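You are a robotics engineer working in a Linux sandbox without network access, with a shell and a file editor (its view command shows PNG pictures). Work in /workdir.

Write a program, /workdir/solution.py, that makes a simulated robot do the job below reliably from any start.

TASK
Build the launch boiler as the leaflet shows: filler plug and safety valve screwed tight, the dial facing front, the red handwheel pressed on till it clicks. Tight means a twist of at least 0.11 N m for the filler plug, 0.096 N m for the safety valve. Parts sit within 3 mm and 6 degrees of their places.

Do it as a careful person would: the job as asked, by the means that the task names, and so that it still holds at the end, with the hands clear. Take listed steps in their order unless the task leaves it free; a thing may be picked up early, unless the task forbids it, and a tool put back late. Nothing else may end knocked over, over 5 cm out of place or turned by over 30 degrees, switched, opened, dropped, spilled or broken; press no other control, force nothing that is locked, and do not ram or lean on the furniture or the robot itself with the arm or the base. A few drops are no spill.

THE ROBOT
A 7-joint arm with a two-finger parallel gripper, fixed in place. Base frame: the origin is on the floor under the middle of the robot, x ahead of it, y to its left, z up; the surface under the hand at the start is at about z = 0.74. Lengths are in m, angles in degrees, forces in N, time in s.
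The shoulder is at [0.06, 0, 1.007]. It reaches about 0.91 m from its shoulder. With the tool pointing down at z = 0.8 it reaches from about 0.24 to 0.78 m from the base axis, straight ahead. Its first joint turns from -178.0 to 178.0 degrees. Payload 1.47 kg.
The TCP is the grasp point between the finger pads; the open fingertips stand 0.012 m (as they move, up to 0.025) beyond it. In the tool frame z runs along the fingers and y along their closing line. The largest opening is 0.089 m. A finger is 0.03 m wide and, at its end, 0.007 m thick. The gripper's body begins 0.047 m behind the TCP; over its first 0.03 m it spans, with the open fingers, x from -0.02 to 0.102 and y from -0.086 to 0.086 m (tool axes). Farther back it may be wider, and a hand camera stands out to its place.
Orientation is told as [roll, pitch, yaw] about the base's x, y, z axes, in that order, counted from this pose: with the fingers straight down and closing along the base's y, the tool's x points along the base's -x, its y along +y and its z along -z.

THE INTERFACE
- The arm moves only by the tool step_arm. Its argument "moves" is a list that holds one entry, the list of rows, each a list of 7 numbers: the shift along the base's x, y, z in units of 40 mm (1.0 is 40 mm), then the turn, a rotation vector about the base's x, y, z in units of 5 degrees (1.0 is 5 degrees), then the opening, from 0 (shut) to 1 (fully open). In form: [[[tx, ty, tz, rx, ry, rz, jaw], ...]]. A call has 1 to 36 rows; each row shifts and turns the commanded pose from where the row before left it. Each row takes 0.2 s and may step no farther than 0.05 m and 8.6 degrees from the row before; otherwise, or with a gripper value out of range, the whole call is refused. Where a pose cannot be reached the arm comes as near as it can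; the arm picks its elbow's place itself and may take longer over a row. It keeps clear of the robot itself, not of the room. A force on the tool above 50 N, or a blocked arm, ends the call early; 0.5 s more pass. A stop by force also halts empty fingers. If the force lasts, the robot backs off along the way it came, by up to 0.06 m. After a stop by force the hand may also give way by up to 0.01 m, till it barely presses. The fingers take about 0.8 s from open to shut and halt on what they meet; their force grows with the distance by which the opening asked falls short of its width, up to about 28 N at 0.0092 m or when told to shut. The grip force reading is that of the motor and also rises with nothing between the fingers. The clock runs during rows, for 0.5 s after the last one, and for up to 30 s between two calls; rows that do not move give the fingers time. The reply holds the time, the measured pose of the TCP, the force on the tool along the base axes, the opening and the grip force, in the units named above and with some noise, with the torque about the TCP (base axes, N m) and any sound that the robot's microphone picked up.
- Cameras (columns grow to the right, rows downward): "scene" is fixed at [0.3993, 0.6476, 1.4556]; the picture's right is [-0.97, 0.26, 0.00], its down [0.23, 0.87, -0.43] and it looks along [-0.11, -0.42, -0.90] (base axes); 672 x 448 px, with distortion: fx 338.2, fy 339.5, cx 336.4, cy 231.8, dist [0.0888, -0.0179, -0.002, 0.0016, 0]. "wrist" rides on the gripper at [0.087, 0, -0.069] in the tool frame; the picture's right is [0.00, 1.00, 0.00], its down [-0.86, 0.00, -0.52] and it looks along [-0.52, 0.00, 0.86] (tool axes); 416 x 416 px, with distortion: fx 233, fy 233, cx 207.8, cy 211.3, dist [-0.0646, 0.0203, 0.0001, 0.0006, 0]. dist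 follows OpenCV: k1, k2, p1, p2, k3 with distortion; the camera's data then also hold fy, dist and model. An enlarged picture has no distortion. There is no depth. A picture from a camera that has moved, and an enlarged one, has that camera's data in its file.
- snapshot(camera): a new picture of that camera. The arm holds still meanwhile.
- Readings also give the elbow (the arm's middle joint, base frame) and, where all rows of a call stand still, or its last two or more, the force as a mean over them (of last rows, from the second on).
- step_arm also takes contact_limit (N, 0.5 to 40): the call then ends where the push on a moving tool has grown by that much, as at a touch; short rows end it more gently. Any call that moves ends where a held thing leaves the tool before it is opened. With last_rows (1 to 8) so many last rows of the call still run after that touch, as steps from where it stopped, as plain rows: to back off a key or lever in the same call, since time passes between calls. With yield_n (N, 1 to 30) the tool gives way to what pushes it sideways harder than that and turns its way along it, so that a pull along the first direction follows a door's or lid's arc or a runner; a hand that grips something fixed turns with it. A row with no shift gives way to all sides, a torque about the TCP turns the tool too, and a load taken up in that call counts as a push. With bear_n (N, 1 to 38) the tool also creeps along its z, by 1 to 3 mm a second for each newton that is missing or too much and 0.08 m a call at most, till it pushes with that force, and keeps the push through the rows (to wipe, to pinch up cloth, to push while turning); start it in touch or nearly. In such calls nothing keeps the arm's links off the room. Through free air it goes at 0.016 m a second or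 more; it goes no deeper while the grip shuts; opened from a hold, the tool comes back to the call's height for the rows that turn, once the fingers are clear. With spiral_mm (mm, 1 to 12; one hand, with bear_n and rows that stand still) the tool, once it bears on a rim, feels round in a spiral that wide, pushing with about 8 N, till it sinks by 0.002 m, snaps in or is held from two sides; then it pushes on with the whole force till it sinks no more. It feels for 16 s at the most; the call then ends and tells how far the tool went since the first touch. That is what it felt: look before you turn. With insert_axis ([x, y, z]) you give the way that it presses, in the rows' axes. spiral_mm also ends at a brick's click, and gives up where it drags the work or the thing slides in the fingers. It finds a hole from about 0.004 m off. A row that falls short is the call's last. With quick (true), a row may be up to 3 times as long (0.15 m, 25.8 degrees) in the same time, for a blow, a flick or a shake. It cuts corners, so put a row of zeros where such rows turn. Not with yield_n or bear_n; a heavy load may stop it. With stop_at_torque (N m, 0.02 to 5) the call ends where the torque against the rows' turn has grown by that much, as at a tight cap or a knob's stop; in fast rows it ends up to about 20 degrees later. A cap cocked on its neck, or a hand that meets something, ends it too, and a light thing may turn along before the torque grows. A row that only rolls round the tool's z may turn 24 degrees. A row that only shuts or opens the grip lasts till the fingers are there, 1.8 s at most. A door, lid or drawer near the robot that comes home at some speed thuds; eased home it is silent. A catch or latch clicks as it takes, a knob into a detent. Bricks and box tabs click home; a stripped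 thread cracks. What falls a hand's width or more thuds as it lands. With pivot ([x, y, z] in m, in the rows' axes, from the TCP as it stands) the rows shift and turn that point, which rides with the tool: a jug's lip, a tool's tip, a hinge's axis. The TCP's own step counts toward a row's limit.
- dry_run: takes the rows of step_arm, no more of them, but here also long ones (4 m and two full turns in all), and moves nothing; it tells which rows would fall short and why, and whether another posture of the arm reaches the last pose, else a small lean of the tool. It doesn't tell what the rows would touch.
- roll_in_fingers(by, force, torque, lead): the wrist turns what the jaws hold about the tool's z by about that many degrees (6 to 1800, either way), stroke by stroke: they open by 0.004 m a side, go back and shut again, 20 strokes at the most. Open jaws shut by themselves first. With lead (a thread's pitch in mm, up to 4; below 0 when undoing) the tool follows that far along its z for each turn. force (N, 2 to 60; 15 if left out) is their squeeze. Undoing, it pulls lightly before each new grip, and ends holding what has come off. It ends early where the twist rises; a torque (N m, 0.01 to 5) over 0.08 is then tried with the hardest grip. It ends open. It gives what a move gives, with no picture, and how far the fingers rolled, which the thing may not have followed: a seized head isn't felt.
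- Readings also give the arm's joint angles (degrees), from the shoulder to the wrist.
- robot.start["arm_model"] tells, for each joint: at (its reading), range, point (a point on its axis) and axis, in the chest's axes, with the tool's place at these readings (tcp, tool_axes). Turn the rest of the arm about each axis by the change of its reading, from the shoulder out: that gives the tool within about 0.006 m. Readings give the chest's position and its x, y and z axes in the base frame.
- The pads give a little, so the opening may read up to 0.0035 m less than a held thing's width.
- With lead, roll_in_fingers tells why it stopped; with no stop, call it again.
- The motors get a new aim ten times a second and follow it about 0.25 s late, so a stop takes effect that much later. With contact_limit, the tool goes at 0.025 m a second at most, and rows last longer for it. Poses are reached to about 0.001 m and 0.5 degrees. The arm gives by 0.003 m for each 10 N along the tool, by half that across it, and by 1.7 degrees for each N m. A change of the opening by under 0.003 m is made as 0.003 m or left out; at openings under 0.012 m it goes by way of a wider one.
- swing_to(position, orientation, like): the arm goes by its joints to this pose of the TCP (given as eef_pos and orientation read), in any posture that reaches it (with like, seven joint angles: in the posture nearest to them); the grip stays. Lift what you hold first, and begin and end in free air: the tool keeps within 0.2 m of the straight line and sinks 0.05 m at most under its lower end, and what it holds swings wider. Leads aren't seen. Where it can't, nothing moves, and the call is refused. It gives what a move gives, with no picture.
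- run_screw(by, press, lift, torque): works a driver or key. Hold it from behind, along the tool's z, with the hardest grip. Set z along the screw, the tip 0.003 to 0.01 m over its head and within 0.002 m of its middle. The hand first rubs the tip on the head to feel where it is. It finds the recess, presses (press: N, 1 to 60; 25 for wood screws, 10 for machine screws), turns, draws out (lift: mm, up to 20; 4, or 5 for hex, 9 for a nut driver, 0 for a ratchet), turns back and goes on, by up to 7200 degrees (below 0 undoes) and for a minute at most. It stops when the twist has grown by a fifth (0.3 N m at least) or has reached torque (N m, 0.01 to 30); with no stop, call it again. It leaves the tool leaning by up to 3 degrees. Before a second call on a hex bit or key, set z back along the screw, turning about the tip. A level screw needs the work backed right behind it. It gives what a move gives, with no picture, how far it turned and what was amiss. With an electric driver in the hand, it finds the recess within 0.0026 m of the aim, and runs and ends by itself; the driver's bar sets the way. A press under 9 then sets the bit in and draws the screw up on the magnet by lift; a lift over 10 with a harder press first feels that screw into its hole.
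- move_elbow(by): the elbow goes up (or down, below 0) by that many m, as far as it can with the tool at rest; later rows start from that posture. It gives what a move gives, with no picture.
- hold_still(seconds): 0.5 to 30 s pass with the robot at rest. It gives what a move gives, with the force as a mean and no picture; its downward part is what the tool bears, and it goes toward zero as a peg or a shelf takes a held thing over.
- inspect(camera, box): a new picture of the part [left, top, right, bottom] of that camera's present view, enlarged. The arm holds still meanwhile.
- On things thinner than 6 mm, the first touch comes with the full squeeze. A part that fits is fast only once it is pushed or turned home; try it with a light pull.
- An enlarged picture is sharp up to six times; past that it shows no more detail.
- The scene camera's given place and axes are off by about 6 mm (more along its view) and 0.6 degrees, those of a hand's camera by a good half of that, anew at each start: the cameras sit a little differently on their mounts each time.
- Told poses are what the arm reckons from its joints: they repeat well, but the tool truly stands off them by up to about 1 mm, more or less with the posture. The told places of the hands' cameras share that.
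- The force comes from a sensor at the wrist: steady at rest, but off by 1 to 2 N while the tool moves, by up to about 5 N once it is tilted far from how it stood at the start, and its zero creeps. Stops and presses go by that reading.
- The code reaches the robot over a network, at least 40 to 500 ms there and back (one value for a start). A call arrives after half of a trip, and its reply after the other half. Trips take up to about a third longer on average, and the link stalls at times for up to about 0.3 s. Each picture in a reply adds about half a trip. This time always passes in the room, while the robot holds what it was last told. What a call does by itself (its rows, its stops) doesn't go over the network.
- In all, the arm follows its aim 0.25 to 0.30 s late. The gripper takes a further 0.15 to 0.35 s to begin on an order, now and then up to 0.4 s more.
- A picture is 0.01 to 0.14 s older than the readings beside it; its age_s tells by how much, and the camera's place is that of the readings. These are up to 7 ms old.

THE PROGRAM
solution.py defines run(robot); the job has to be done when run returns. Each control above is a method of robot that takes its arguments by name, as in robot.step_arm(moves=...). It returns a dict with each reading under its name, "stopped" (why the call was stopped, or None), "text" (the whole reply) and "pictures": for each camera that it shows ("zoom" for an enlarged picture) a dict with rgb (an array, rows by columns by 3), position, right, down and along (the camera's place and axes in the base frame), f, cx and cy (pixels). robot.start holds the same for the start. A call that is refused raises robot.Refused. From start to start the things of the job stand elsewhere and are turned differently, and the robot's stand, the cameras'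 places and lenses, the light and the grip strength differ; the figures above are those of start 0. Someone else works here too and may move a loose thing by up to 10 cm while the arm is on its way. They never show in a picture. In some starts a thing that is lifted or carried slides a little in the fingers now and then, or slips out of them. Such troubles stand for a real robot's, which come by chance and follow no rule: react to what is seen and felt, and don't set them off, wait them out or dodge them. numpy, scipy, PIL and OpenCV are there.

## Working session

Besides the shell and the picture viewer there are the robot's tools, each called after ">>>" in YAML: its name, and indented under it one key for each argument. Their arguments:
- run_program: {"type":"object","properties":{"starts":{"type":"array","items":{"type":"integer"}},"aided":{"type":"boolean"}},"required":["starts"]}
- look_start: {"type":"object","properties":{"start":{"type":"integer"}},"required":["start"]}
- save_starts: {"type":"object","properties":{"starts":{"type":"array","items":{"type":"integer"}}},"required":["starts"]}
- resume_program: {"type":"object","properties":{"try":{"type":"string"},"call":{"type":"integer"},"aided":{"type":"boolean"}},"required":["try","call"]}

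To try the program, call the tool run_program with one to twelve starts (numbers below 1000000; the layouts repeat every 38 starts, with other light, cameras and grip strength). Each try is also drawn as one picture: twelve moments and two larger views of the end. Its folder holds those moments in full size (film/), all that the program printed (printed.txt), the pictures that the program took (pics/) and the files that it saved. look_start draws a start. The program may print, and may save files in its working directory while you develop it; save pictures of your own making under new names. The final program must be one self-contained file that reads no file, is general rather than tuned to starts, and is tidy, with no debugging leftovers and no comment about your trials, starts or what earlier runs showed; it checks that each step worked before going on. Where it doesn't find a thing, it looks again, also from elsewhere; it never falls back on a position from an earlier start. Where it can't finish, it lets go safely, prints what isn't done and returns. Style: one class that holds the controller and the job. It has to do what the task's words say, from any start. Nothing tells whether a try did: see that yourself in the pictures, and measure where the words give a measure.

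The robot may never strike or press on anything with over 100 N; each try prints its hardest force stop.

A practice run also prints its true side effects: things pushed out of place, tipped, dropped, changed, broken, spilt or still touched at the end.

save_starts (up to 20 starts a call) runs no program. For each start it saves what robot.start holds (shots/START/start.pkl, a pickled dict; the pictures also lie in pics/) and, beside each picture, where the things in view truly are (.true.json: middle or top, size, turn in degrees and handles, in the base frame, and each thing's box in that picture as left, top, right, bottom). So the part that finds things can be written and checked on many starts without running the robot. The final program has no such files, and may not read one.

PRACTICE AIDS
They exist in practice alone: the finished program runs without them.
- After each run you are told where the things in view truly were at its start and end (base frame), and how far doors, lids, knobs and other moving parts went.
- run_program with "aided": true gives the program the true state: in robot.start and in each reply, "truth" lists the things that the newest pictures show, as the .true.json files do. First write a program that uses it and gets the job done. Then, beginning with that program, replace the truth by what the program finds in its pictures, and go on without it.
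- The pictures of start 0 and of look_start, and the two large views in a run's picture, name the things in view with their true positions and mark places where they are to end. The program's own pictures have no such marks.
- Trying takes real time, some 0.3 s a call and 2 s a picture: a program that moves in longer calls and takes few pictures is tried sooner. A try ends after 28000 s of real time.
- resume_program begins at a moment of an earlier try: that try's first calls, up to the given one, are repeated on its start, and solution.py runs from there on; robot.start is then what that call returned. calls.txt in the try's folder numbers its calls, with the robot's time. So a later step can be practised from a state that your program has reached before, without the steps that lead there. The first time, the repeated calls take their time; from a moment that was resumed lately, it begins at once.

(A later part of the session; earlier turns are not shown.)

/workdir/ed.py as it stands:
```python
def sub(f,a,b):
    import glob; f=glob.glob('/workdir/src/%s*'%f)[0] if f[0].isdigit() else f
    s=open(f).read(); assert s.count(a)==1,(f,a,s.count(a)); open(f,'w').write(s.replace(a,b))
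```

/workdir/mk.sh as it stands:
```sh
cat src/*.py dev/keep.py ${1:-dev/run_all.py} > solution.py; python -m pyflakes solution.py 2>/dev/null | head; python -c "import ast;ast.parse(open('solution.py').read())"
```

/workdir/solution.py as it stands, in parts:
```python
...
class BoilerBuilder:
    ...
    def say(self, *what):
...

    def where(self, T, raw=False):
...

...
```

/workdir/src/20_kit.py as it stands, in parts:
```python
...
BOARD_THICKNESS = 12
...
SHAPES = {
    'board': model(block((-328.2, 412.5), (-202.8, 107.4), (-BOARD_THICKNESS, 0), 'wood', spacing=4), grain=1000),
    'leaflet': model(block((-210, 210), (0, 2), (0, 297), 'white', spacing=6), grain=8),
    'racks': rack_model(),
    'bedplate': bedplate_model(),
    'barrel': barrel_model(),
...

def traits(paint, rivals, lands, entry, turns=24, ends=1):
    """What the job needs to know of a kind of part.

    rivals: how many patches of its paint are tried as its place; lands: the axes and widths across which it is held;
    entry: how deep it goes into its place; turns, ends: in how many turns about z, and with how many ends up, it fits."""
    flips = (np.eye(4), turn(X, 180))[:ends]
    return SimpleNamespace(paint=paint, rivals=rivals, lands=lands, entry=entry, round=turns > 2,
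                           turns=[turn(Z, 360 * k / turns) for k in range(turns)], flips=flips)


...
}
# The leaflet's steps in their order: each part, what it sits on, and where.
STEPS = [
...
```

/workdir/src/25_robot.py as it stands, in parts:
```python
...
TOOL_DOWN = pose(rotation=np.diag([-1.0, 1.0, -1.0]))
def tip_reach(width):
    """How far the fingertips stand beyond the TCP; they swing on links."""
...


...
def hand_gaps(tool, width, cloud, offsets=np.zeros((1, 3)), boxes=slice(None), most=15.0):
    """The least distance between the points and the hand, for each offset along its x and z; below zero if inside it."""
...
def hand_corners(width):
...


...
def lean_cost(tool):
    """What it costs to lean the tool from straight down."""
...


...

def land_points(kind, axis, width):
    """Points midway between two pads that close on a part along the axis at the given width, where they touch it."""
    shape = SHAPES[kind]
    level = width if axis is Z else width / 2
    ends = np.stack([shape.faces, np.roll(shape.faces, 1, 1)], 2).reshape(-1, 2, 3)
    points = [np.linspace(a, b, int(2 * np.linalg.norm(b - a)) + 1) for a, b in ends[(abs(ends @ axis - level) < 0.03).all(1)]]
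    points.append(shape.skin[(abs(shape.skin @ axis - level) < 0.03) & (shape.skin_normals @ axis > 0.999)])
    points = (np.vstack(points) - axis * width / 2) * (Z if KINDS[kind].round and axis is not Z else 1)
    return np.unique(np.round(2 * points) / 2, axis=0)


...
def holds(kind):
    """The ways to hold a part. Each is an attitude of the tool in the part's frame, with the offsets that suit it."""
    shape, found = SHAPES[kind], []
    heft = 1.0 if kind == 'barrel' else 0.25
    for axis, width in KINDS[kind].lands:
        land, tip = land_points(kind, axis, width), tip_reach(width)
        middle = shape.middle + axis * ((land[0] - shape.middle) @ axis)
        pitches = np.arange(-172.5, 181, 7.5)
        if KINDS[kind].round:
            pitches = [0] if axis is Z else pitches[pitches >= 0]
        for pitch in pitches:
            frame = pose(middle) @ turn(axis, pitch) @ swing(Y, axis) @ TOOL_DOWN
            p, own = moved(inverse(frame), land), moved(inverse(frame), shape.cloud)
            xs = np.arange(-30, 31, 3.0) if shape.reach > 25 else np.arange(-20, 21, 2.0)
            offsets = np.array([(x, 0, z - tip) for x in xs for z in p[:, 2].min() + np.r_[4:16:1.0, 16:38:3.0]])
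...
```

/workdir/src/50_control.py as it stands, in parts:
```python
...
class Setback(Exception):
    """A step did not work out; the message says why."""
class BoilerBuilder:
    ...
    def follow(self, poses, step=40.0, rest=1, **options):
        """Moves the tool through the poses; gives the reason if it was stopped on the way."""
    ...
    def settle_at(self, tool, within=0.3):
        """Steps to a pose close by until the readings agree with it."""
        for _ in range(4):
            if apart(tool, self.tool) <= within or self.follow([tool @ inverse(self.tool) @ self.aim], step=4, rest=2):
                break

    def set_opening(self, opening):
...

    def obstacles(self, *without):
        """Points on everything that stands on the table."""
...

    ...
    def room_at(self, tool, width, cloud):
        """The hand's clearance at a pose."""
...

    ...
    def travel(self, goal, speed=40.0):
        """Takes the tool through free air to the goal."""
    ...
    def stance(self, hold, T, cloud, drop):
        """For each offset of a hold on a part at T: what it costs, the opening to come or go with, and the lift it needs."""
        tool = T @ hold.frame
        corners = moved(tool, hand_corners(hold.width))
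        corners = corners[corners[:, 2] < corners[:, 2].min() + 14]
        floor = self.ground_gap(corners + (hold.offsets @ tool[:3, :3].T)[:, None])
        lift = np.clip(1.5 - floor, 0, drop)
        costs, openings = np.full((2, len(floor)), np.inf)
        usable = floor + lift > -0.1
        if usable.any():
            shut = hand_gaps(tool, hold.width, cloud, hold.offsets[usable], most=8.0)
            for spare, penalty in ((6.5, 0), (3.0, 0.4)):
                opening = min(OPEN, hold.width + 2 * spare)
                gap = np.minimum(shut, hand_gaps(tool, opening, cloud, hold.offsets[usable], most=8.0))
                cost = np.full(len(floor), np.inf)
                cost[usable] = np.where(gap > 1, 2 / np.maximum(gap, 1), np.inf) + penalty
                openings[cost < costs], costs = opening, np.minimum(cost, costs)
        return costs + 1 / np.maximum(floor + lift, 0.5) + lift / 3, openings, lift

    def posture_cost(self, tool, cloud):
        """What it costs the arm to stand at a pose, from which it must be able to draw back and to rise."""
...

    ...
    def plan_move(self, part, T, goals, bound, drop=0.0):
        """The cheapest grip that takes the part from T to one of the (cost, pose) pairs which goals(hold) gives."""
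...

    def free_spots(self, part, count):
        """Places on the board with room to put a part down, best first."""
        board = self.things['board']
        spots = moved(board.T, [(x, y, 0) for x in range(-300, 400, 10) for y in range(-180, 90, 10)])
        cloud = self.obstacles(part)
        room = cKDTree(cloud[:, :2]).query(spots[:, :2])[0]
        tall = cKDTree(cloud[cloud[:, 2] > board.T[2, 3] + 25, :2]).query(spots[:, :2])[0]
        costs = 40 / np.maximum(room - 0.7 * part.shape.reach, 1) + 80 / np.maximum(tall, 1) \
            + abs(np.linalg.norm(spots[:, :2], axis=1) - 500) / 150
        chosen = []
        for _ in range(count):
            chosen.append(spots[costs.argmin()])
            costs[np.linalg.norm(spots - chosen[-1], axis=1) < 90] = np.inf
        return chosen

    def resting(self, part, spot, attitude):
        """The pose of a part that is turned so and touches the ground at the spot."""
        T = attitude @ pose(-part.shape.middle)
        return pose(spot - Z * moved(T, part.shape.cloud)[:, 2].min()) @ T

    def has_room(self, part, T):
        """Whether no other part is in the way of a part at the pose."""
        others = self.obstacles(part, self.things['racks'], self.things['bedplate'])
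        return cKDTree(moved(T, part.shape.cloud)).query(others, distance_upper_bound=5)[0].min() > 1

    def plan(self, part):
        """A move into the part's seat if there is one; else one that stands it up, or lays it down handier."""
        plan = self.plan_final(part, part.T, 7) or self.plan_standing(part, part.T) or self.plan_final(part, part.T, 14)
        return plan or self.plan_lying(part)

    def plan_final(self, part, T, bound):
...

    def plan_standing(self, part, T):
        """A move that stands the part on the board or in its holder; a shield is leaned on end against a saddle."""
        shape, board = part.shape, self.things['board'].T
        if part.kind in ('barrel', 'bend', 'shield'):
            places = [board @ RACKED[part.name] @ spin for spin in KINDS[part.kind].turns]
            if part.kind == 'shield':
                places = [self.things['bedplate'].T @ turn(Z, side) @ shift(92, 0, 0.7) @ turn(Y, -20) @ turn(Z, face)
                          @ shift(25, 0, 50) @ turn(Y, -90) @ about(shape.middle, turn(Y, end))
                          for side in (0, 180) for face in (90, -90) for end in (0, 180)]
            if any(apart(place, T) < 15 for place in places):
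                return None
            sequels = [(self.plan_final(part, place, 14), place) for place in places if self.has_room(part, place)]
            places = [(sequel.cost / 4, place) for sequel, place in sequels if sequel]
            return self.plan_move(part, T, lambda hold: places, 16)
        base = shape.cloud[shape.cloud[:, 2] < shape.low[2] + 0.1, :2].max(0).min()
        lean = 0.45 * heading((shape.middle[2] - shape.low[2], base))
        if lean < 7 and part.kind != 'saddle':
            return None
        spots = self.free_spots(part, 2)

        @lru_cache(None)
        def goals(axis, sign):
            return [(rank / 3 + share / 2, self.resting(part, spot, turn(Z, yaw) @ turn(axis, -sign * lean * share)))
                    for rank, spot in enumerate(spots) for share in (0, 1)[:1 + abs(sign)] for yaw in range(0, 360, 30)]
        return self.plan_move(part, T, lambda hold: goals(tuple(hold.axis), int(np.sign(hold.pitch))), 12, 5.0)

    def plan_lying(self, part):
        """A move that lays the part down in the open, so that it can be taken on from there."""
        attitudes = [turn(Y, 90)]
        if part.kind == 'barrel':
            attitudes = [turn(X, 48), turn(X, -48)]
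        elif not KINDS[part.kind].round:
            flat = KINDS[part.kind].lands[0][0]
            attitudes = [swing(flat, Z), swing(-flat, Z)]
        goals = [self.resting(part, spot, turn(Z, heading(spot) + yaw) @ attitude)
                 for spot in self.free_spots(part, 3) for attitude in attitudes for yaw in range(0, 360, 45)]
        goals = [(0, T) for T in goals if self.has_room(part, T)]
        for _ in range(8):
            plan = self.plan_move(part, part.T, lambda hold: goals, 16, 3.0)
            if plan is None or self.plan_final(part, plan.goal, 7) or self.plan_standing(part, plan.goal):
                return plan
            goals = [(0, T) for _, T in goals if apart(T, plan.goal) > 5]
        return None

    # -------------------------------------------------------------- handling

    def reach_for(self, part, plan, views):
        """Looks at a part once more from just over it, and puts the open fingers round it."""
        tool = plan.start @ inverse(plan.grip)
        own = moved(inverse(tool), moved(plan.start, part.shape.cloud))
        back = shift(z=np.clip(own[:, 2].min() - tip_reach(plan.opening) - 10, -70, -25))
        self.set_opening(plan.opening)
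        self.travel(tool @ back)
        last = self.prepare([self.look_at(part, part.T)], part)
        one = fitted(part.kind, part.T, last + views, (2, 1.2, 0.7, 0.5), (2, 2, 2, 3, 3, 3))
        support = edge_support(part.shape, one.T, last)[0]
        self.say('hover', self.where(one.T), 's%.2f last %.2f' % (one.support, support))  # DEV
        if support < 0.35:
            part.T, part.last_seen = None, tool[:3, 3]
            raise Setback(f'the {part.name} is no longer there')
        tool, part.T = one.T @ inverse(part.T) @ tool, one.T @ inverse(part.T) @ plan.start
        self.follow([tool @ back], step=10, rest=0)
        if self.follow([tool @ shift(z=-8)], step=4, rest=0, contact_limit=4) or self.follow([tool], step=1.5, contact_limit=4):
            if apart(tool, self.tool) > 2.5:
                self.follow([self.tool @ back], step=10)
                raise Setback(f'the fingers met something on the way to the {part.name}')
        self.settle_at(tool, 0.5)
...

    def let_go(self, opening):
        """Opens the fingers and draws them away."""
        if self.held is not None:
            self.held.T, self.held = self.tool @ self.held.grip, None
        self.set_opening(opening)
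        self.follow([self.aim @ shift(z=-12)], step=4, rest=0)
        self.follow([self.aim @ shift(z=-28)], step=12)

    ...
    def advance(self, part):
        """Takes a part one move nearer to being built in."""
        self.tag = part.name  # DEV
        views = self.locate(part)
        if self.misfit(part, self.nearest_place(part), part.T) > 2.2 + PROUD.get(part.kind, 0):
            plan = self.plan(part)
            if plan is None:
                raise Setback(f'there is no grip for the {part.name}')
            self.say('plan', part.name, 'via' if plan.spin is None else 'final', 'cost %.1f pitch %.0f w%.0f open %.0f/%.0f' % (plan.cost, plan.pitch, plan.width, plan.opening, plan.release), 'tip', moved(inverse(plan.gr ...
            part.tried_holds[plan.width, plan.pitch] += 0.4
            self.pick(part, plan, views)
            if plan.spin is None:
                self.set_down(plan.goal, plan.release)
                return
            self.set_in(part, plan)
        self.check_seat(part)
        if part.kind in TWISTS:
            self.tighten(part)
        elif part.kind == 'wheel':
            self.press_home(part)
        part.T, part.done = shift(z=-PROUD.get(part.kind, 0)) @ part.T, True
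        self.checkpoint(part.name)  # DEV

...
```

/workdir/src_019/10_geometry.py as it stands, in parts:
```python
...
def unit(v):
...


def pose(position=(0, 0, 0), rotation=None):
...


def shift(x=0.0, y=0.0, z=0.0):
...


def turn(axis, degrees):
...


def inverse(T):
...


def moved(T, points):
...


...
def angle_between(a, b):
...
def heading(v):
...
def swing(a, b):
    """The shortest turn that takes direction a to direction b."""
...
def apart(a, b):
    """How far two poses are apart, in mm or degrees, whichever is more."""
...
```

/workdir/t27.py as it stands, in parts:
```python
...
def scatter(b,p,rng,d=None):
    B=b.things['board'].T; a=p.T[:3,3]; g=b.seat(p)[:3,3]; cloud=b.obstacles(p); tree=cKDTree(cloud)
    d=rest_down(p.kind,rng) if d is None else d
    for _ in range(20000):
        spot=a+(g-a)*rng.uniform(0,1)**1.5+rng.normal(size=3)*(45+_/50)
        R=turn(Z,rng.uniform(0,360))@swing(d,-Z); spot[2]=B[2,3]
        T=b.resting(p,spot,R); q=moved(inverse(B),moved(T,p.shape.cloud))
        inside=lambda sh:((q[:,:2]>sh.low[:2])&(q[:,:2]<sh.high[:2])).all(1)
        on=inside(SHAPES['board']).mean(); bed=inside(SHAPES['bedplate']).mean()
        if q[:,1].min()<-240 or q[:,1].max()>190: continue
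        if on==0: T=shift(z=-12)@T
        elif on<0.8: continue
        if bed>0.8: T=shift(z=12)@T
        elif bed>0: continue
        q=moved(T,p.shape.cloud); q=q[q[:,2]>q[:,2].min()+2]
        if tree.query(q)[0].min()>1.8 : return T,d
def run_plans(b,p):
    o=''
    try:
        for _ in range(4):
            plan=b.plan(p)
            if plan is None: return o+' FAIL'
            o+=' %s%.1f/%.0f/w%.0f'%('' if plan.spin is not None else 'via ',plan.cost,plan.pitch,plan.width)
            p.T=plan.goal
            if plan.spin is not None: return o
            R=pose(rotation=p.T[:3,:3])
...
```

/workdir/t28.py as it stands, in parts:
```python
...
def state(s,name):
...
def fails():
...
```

View /workdir/v/a.png

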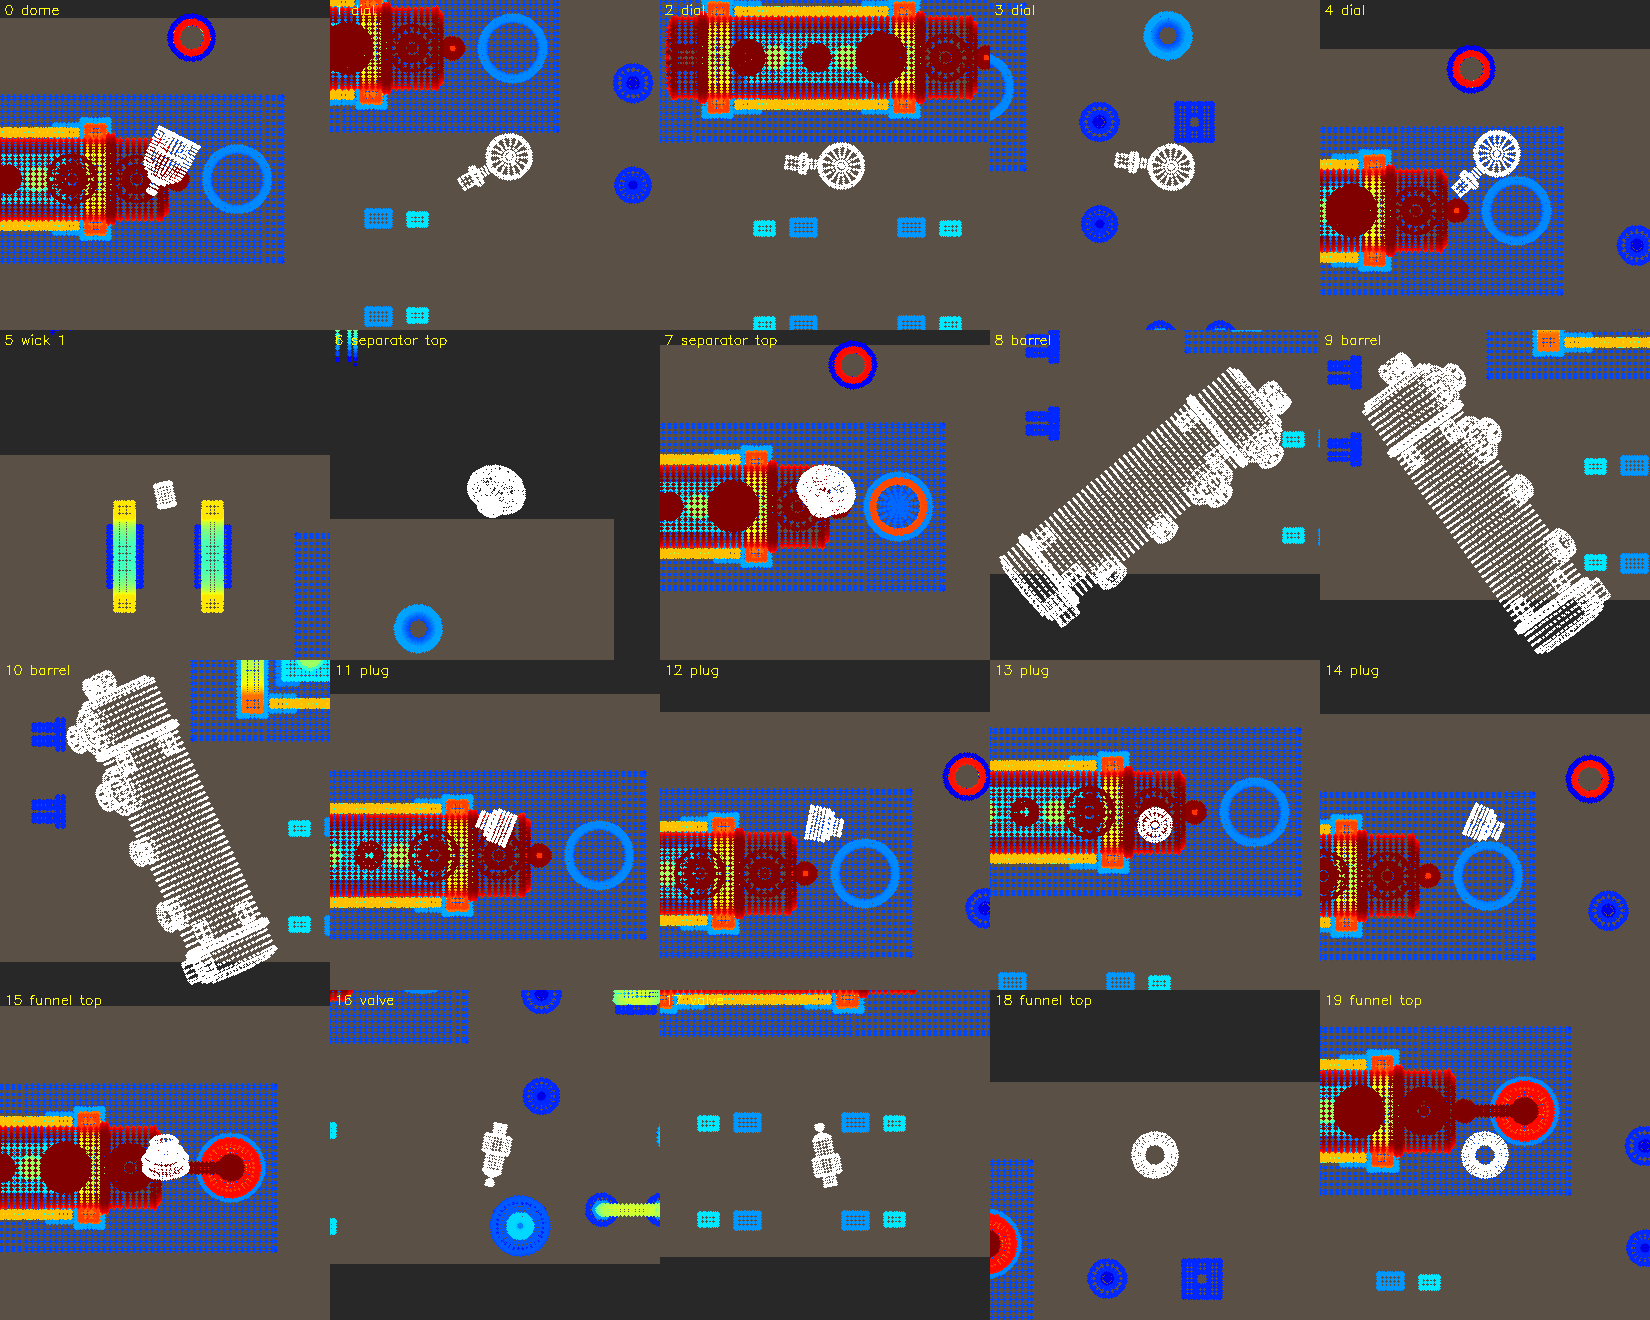

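```bash
cd /workdir && cat > /tmp/e4.py <<'EOF'
import sys; sys.path.insert(0,'/workdir')
from ed import sub
a=open('/workdir/src/20_kit.py').read()
i=a.index("def traits("); j=a.index("# The leaflet's steps")
a=a[:i]+'''def across(axis, width, height=0.0):
    """Two places on a part that the fingers can close on: along the axis, about a point at this height on the part's z."""
    return SimpleNamespace(axis=axis, width=width, level=height * axis[2] + width / 2)


def endwise(length):
    return across(Z, length, length / 2)


def traits(paint, rivals, lands, entry, turns=24, ends=1):
    """What the job needs to know of a kind of part.

    rivals: how many patches of its paint are tried as its place; lands: where it can be held; entry: how deep it goes
    into its place; turns, ends: in how many turns about z, and with how many ends up, it fits."""
    flips = (np.eye(4), turn(X, 180))[:ends]
    return SimpleNamespace(paint=paint, rivals=rivals, lands=lands, entry=entry, round=turns > 2,
                           turns=[turn(Z, 360 * k / turns) for k in range(turns)], flips=flips)


KINDS = {
    'burner': traits('brass', 6, [across(Y, 30), across(X, 84)], 6, turns=2),
    'wick': traits('white', 8, [across(Y, 12), endwise(16)], 6, ends=2),
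    'saddle': traits('black', 5, [across(X, 12), across(Y, 72), endwise(58)], 10, turns=2),
    'shield': traits('steel', 300, [across(Y, 4), endwise(50)], 8.4, turns=2),
    'barrel': traits('copper', 3, [across(turn(X, roll)[:3, 1], 54) for roll in np.arange(-67.5, 91, 22.5)], 22, turns=1),
    'plug': traits('brass', 16, [across(Y, 22), endwise(22)], 3.8),
    'valve': traits('brass', 18, [across(Y, 15.2), across(X, 17.55), across(Y, 11.8), across(X, 11.8)], 3.8, turns=6),
    'dome': traits('brass', 12, [across(Y, 30)], 12.3),
    'dial': traits('brass', 14, [across(Y, 12.2), endwise(52)]
                   + [across(turn(Y, a)[:3, 0], 30, 37) for a in (0, 22.5, -22.5, 45, -45)], 9, turns=1),
    'wheel': traits('red', 2, [across(Y, 32), endwise(8.8)], 5.5, ends=2),
    'separator': traits('brass', 7, [across(Y, 36), endwise(62)], 6.6),
    'separator top': traits('black', 6, [across(Y, 16), across(Y, 38), endwise(26)], 7),
    'bend': traits('copper', 6, [across(Y, 6), across(X, 46), across(X, 51.55)], 9, turns=2),
    'funnel': traits('black', 6, [across(Y, 22.4)], 14.4),
    'funnel top': traits('copper', 5, [across(Y, 30), endwise(21)], 7.3),
}
'''+a[j:]
open('/workdir/src/20_kit.py','w').write(a)
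sub('25','''def land_points(kind, axis, width):
    """Points midway between two pads that close on a part along the axis at the given width, where they touch it."""
    shape = SHAPES[kind]
    level = width if axis is Z else width / 2
''','''def land_points(kind, axis, width, level):
    """Points midway between two pads that close on a part along the axis at the given width, where they touch it."""
    shape = SHAPES[kind]
''')
sub('25',"""    for axis, width in KINDS[kind].lands:
        land, tip = land_points(kind, axis, width), tip_reach(width)
""","""    for place in KINDS[kind].lands:
        axis, width = place.axis, place.width
        land, tip = land_points(kind, axis, width, place.level), tip_reach(width)
""")
sub('50',"for spare, penalty in ((6.5, 0), (3.0, 0.4)):","for spare, penalty in ((6.5, 0), (3.0, 0.4), (1.8, 2.0)):")
a=open('/workdir/src/50_control.py').read()
i=a.index("    def free_spots("); j=a.index("    def resting(")
a=a[:i]+'''    def crowding(self, part, spots):
        """How awkward it is to take a part from each of the spots: for the things round it, the board's edge and the reach."""
        board, cloud = self.things['board'], self.obstacles(part)
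        room = cKDTree(cloud[:, :2]).query(spots[:, :2])[0]
        tall = cKDTree(cloud[cloud[:, 2] > board.T[2, 3] + 25, :2]).query(spots[:, :2])[0]
        p = moved(inverse(board.T), spots)[:, :2]
        outside = np.maximum(board.shape.low[:2] - p, p - board.shape.high[:2]).max(1).clip(0)
        return (40 / np.maximum(room - 0.7 * min(part.shape.reach, 50), 3) + 80 / np.maximum(tall, 8) + outside / 15
                + abs(np.linalg.norm(spots[:, :2], axis=1) - 500) / 150)

    def free_spots(self, part, count):
        """Places on the board with room to put a part down, best first."""
        spots = moved(self.things['board'].T, [(x, y, 0) for x in range(-300, 400, 10) for y in range(-180, 90, 10)])
        costs, chosen = self.crowding(part, spots), []
        for _ in range(count):
            chosen.append(spots[costs.argmin()])
            costs[np.linalg.norm(spots - chosen[-1], axis=1) < 90] = np.inf
        return chosen

'''+a[j:]
i=a.index("    def has_room("); j=a.index("    def plan(self")
a=a[:i]+'''    def has_room(self, part, T, *but):
        """Whether nothing is in the way of a part at the pose but the given things and the board."""
        others = self.obstacles(part, self.things['board'], *but)
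        return cKDTree(moved(T, part.shape.cloud)).query(others, distance_upper_bound=5)[0].min() > 2

'''+a[j:]
i=a.index("    def plan_lying("); j=a.index("    # -------------------------------------------------------------- handling")
a=a[:i]+'''    def plan_lying(self, part):
        """A move that lays the part down in the open, so that it can be taken on from there."""
        flat = KINDS[part.kind].lands[0].axis
        attitudes = [swing(flat, Z), swing(-flat, Z)]
        if part.kind == 'barrel':
            attitudes = [turn(X, 70 * np.sign(part.T[2, 1]))]
        elif KINDS[part.kind].round:
            attitudes = [turn(X if part.kind == 'valve' else Y, 90)]
        spots = self.free_spots(part, 4) + [np.r_[moved(part.T, part.shape.middle)[:2], self.table + BOARD_THICKNESS]] * (part.kind == 'barrel')
        yaws = heading(part.T[:3, 0] if part.kind == 'barrel' else spots[0]) + np.arange(0, 360, 45)
        groups = [[self.resting(part, spot, turn(Z, yaw) @ attitude) for spot in spots] for attitude in attitudes for yaw in yaws]
        groups = [[T for T in group if self.has_room(part, T)] for group in groups]
        while any(groups):
            plan = self.plan_move(part, part.T, lambda hold: [(0, T) for group in groups for T in group], 16, 3.0)
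            if plan is None or self.plan_final(part, plan.goal, 7) or self.plan_standing(part, plan.goal) \\
                    or self.plan_final(part, plan.goal, 10):
                return plan
            groups = [group for group in groups if all(apart(T, plan.goal) > 5 for T in group)]
        return None

    def push_ways(self, part):
        """The (cost, direction, length) of straight pushes that take a part to more open ground, best first."""
        cloud, own = self.obstacles(part), moved(part.T, part.shape.cloud)
        middle, heights = moved(part.T, part.shape.middle), cloud[:, 2] - own[:, 2].min()
        walls = cKDTree(cloud[(heights > 2.5) & (heights < max(14, np.ptp(own[:, 2]))), :2])
        core = (middle + 0.6 * (own[::7] - middle))[:, :2]
        least = min(0.7 * walls.query(core)[0].min(), 0.35 * part.shape.reach)
        ways = [(way, length) for way in (turn(Z, yaw)[:3, 0] for yaw in range(0, 360, 15)) for length in (20, 40, 60)
                if walls.query(core + np.arange(0, length + 1, 2)[:, None, None] * way[:2])[0].min() > least]
        costs = self.crowding(part, np.array([middle] + [middle + way * length for way, length in ways]))
        return sorted(((cost + length / 50, way, length) for cost, (way, length) in zip(costs[1:], ways) if cost < costs[0] + 1),
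                      key=lambda one: one[0])

    def plan_push(self, part):
        """Tool poses from and to which the shut fingers push a part that cannot be gripped where it lies."""
        cloud, own = self.obstacles(part), moved(part.T, part.shape.cloud)
        middle, floor, height = moved(part.T, part.shape.middle), own[:, 2].min(), np.ptp(own[:, 2])
        near = cloud[np.linalg.norm(cloud - middle, axis=1) < 380]
        leans = [turn(Y, pitch) for pitch in (0, 25, -25, 50, -50, 68, -68)] + [turn(X, roll) for roll in (20, -20, 40, -40)]
        choices = [(cost + lean_cost(lean @ TOOL_DOWN) + abs(side) / 12 + 2 * share + spin % 90 / 60, way, length, spin, lean, side, share)
                   for cost, way, length in self.push_ways(part) for spin in range(0, 360, 45) for lean in leans
                   for side in (0, 8, -8) for share in (0.15, 0.6)]
        for _, way, length, spin, lean, side, share in sorted(choices, key=lambda choice: choice[0]):
            R = turn(Z, heading(way) + spin) @ lean @ TOOL_DOWN
            tips = moved(R, hand_corners(0))
            tips = tips[tips[:, 2] < tips[:, 2].min() + max(2, min(height, 20) * (1 - share))]
            aside = np.cross(Z, way)
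            start = pose(way * ((own @ way).min() - (tips @ way).max() - 2.5) + aside * (middle @ aside + side - (tips @ aside).mean())
                         + Z * (floor + max(1.8, share * min(height, 20)) - tips[:, 2].min())) @ R
            path = [pose(way * s) @ start for s in np.arange(0, length + 4, 4)]
            lifted = [T @ shift(z=-z) for T in (start, path[-1]) for z in (15, 30, 45)]
            if all(self.room_at(T, 0, near) > 1.2 for T in path + lifted) and hand_gaps(start, 0, own)[0] > 1 \\
                    and self.posture_cost(start, cloud) + self.posture_cost(path[-1], cloud) < 4:
                return start, path[-1]
        raise Setback(f'there is no grip for the {part.name}')

'''+a[j:]
open('/workdir/src/50_control.py','w').write(a)
sub('50',"for place in places if self.has_room(part, place)]","for place in places if self.has_room(part, place, *holders)]")
sub('50',"""            if any(apart(place, T) < 15 for place in places):
                return None
""","""            if any(apart(place, T) < 15 for place in places):
                return None
            holders = [self.things[name] for name in ('racks', 'bedplate', 'saddle 1', 'saddle 2')]
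""")
sub('50',"""    def let_go(self, opening):""","""    def push(self, part):
        \"\"\"Pushes a part into the open with the shut fingers.\"\"\"
        start, end = self.plan_push(part)
        self.say('push', self.where(start), self.where(end))  # DEV
        self.set_opening(0)
        self.travel(start @ shift(z=-45))
        if not self.follow([start], step=3, contact_limit=4):
            self.follow([end], step=3, contact_limit=8)
        part.T, part.last_seen = None, moved(part.T, part.shape.middle) + (self.tool - start)[:3, 3]
        self.follow([pose(2 * unit((start - end)[:3, 3])) @ self.tool @ shift(z=-z) for z in (0, 45)], step=8)

    def let_go(self, opening):""")
sub('50',"""                raise Setback(f'there is no grip for the {part.name}')
            self.say('plan'""","""                self.push(part)
                return
            self.say('plan'""")
sub('/workdir/t27.py',"            if plan is None: return o+' FAIL'\n","""            if plan is None:
                a,e=b.plan_push(p); d=(e-a)[:3,3]; o+=' PUSH%.0f/lean%.0f'%(np.linalg.norm(d),angle_between(a[:3,2],-Z)); b.pushes=getattr(b,'pushes',[])+[(a,e)]
                p.T=pose(d-2.5*unit(d))@p.T; q=moved(inverse(b.things['board'].T),moved(p.T,p.shape.cloud))
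                if (abs(q[:,1]).mean()>56 or q[:,0].mean()>187) and q[:,2].min()>10: p.T=shift(z=-12)@p.T
                continue
""")
sub('/workdir/t27.py',"for _ in range(4):","for _ in range(6):")
sub('/workdir/t27.py',"        if tree.query(q)[0].min()>1.8 :","        if (np.linalg.norm(cloud[cloud[:,2]>q[:,2].max(),:2]-q.mean(0)[:2],axis=1)<4).any(): continue\n        if tree.query(q)[0].min()>1.8 :")
EOF
python /tmp/e4.py && sh mk.sh && cat > t30.py <<'EOF'
from t29 import *
F=fails(); ims=[]; part=int(sys.argv[1]); sel=[int(a) for a in sys.argv[2:]] or range(len(F))
for i in list(sel)[part::2]:
    s,name,T=F[i]; b=state(s,name); p=b.things[name]; p.T=T; t=time.time(); o=run_plans(b,p); print(i,name,o,'%.0fs'%(time.time()-t),flush=True)
EOF
(timeout 550 python t30.py 0 > /tmp/o1.txt 2>&1 & timeout 550 python t30.py 1 > /tmp/o2.txt 2>&1; wait); cat /tmp/o1.txt /tmp/o2.txt
```

```text
0 dome  PUSH40/lean50 PUSH40/lean20 PUSH20/lean20 9.5/75/w30 103s
2 dial  via 9.4/38/w52 8.0/30/w30 12s
4 dial  via 3.1/-45/w30 7.7/22/w30 27s
6 separator top  PUSH60/lean25 PUSH20/lean20 PUSH20/lean20 PUSH20/lean20 PUSH20/lean20 PUSH20/lean20 LOOP FAIL 18s
8 barrel  via 2.9/165/w54 via 4.5/15/w54 1.8/0/w54 5s
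10 barrel  via 2.7/172/w54 via 7.9/-22/w54 1.8/0/w54 3s
12 plug  PUSH60/lean0 6.0/22/w22 18s
14 plug  PUSH60/lean25 6.9/38/w22 18s
16 valve  PUSH40/lean0 11.1/82/w12 6s
18 funnel top  PUSH20/lean0 PUSH20/lean0 PUSH20/lean0 PUSH20/lean0 PUSH20/lean0 PUSH20/lean0 LOOP FAIL 5s
1 dial  PUSH40/lean25 PUSH20/lean0 PUSH20/lean0 via 2.1/180/w52 7.7/22/w30 237s
3 dial  7.6/30/w30 1s
5 wick 1  PUSH60/lean0 via 7.2/75/w12 2.7/0/w12 17s
7 separator top  PUSH20/lean40 PUSH20/lean40 FAIL 226s
9 barrel  via 2.7/172/w54 via 5.2/0/w54 1.8/0/w54 5s
```

```bash
cd /workdir && cat /tmp/o2.txt | tail -3; cat > t31.py <<'EOF'
from t29 import *
F=fails()
for i in map(int,sys.argv[1:]):
    s,name,T=F[i]; b=state(s,name); p=b.things[name]; p.T=T; print(i,name)
    pm=b.plan_move; cnt=[0]
    def spy(part,T,goals,bound,drop=0.0):
        t=time.time(); r=pm(part,T,goals,bound,drop); cnt[0]+=1
        if cnt[0]<14: print('   ',b.where(T),len(goals(holds(part.kind)[0])),bound,r and '%.1f p%.0f w%.0f -> %s'%(r.cost,r.pitch,r.width,b.where(r.goal)),'%.1fs'%(time.time()-t))
        return r
    b.plan_move=spy; b.plan(p)
EOF
timeout 500 python t31.py 16 18 6
```

```text
5 wick 1  PUSH60/lean0 via 7.2/75/w12 2.7/0/w12 17s
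7 separator top  PUSH20/lean40 PUSH20/lean40 FAIL 226s
9 barrel  via 2.7/172/w54 via 5.2/0/w54 1.8/0/w54 5s
16 valve
    (209.7 -110.4 7.3 | 90.0 -100.7 -10.8) 6 7 None 1.3s
    (209.7 -110.4 7.3 | 90.0 -100.7 -10.8) 6 14 None 1.4s
    (209.7 -110.4 7.3 | 90.0 -100.7 -10.8) 32 16 None 0.0s
18 funnel top
    (268.7 59.2 20.5 | 179.9 -177.4 -19.6) 24 7 None 0.1s
    (268.7 59.2 20.5 | 179.9 -177.4 -19.6) 24 12 None 0.0s
    (268.7 59.2 20.5 | 179.9 -177.4 -19.6) 24 14 None 0.0s
    (268.7 59.2 20.5 | 179.9 -177.4 -19.6) 32 16 None 0.0s
6 separator top
    (337.4 132.8 9.7 | 129.4 -111.7 -43.4) 24 7 None 0.4s
    (337.4 132.8 9.7 | 129.4 -111.7 -43.4) 24 12 None 0.5s
    (337.4 132.8 9.7 | 129.4 -111.7 -43.4) 24 14 None 0.2s
    (337.4 132.8 9.7 | 129.4 -111.7 -43.4) 32 16 None 0.0s
```

```bash
cd /workdir && python - <<'EOF'
from ed import sub
sub('50',"""        flat = KINDS[part.kind].lands[0].axis
        attitudes = [swing(flat, Z), swing(-flat, Z)]
        if part.kind == 'barrel':
            attitudes = [turn(X, 70 * np.sign(part.T[2, 1]))]
        elif KINDS[part.kind].round:
            attitudes = [turn(X if part.kind == 'valve' else Y, 90)]
        spots = self.free_spots(part, 4) + [np.r_[moved(part.T, part.shape.middle)[:2], self.table + BOARD_THICKNESS]] * (part.kind == 'barrel')
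        yaws = heading(part.T[:3, 0] if part.kind == 'barrel' else spots[0]) + np.arange(0, 360, 45)
        groups = [[self.resting(part, spot, turn(Z, yaw) @ attitude) for spot in spots] for attitude in attitudes for yaw in yaws]
""","""        flat = X if KINDS[part.kind].round and part.kind != 'valve' else KINDS[part.kind].lands[0].axis
        attitudes, spots = [swing(flat, Z), swing(-flat, Z)], self.free_spots(part, 4)
        if part.kind == 'barrel':
            attitudes = [turn(Z, heading(part.T[:3, 0])) @ turn(X, 70 * np.sign(part.T[2, 1]))]
            spots.append(np.r_[moved(part.T, part.shape.middle)[:2], self.table + BOARD_THICKNESS])
        groups = [[self.resting(part, spot, turn(Z, yaw) @ attitude) for spot in spots]
                  for attitude in attitudes for yaw in range(0, 360, 45)]
""")
sub('50',"""            return [(rank / 3 + share / 2, self.resting(part, spot, turn(Z, yaw) @ turn(axis, -sign * lean * share)))
                    for rank, spot in enumerate(spots) for share in (0, 1)[:1 + abs(sign)] for yaw in range(0, 360, 30)]""",
"""            return [(rank / 3 + share ** 3 / 2, self.resting(part, spot, turn(Z, yaw) @ turn(axis, -sign * lean * share)))
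                    for rank, spot in enumerate(spots) for share in (0, 1, 1.7)[:1 + 2 * abs(sign)] for yaw in range(0, 360, 30)]""")
EOF
sh mk.sh; (timeout 300 python t30.py 0 16 6 18 17 19 1 > /tmp/o1.txt 2>&1 & timeout 300 python t30.py 1 16 6 18 17 19 1 > /tmp/o2.txt 2>&1; wait); cat /tmp/o1.txt /tmp/o2.txt; cp fails.pkl fails1.pkl; rm fails.pkl;  (timeout 270 python t27.py 10 7 'separator top' bend > /tmp/o1.txt 2>&1 & timeout 270 python t27.py 4 7 plug valve > /tmp/o2.txt 2>&1; wait); cat /tmp/o1.txt /tmp/o2.txt
```

```text
16 valve  via 2.2/90/w18 9.1/82/w12 16s
18 funnel top  via 7.6/120/w30 4.7/60/w30 13s
19 funnel top  FAIL 96s
6 separator top  via 2.8/105/w38 5.3/68/w16 24s
17 valve  via 3.3/90/w18 5.2/45/w18 10s
1 dial  via 3.6/180/w52 9.1/0/w30 29s
10 separator top : d[-..-1.] 1.4/0/w16 | d[-.1-.8.6] via 2.7/105/w38 5.5/75/w16 (25s) | d[-..-1.] 1.6/0/w16 | d[-.-.-1.] 1.4/0/w16 | d[-.7.3.6] via 9.0/105/w38 2.1/8/w16 | d[-.8.1.6] via 2.7/128/w38 5.5/75/w16 (26s) | d[-.3.7.6] via 11.5/105/w38 2.1/8/w16
10 bend : d[.-1..1] via 5.4/-98/w46 via 6.6/-30/w46 0.9/0/w6 | d[.1..1] via 12.4/98/w52 6.4/30/w46 | d[.-1..1] via 4.2/-98/w52 via 6.4/-30/w46 0.9/0/w6 | d[.-1..1] via 4.3/-90/w52 via 6.8/-30/w46 0.9/0/w6 | d[.1..1] via 11.4/30/w46 0.9/0/w6 | d[-.-1..1] via 4.2/-98/w52 via 6.4/-30/w46 0.9/0/w6 | d[-.1..1] via 9.5/30/w46 0.9/0/w6
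4 plug : d[-..1.] via 14.7/158/w22 5.4/60/w22 (17s) | d[.8-.5-.] PUSH60/lean0 5.1/60/w22 | d[.7.5-.5] 4.7/60/w22 | d[.8-.5.] via 3.8/90/w22 4.7/52/w22 (28s) | d[.7-.7.] via 11.9/82/w22 1.4/0/w22 | d[-1..1.] via 2.4/98/w22 5.7/82/w22 (32s) | d[-.3-.9-.] via 8.1/90/w22 1.4/0/w22
4 valve : d[-.9.5.] 6.0/38/w12 | d[-.-1..] via 7.4/75/w18 6.3/45/w12 | d[-.1..] PUSH60/lean0 11.4/45/w12 | d[-.9-.5.] via 3.5/90/w18 6.3/45/w12 | d[-.1..] 8.7/45/w12 | d[-.-1..] 6.3/45/w12 | d[-.9-.5.] via 2.3/90/w18 6.3/45/w12
```

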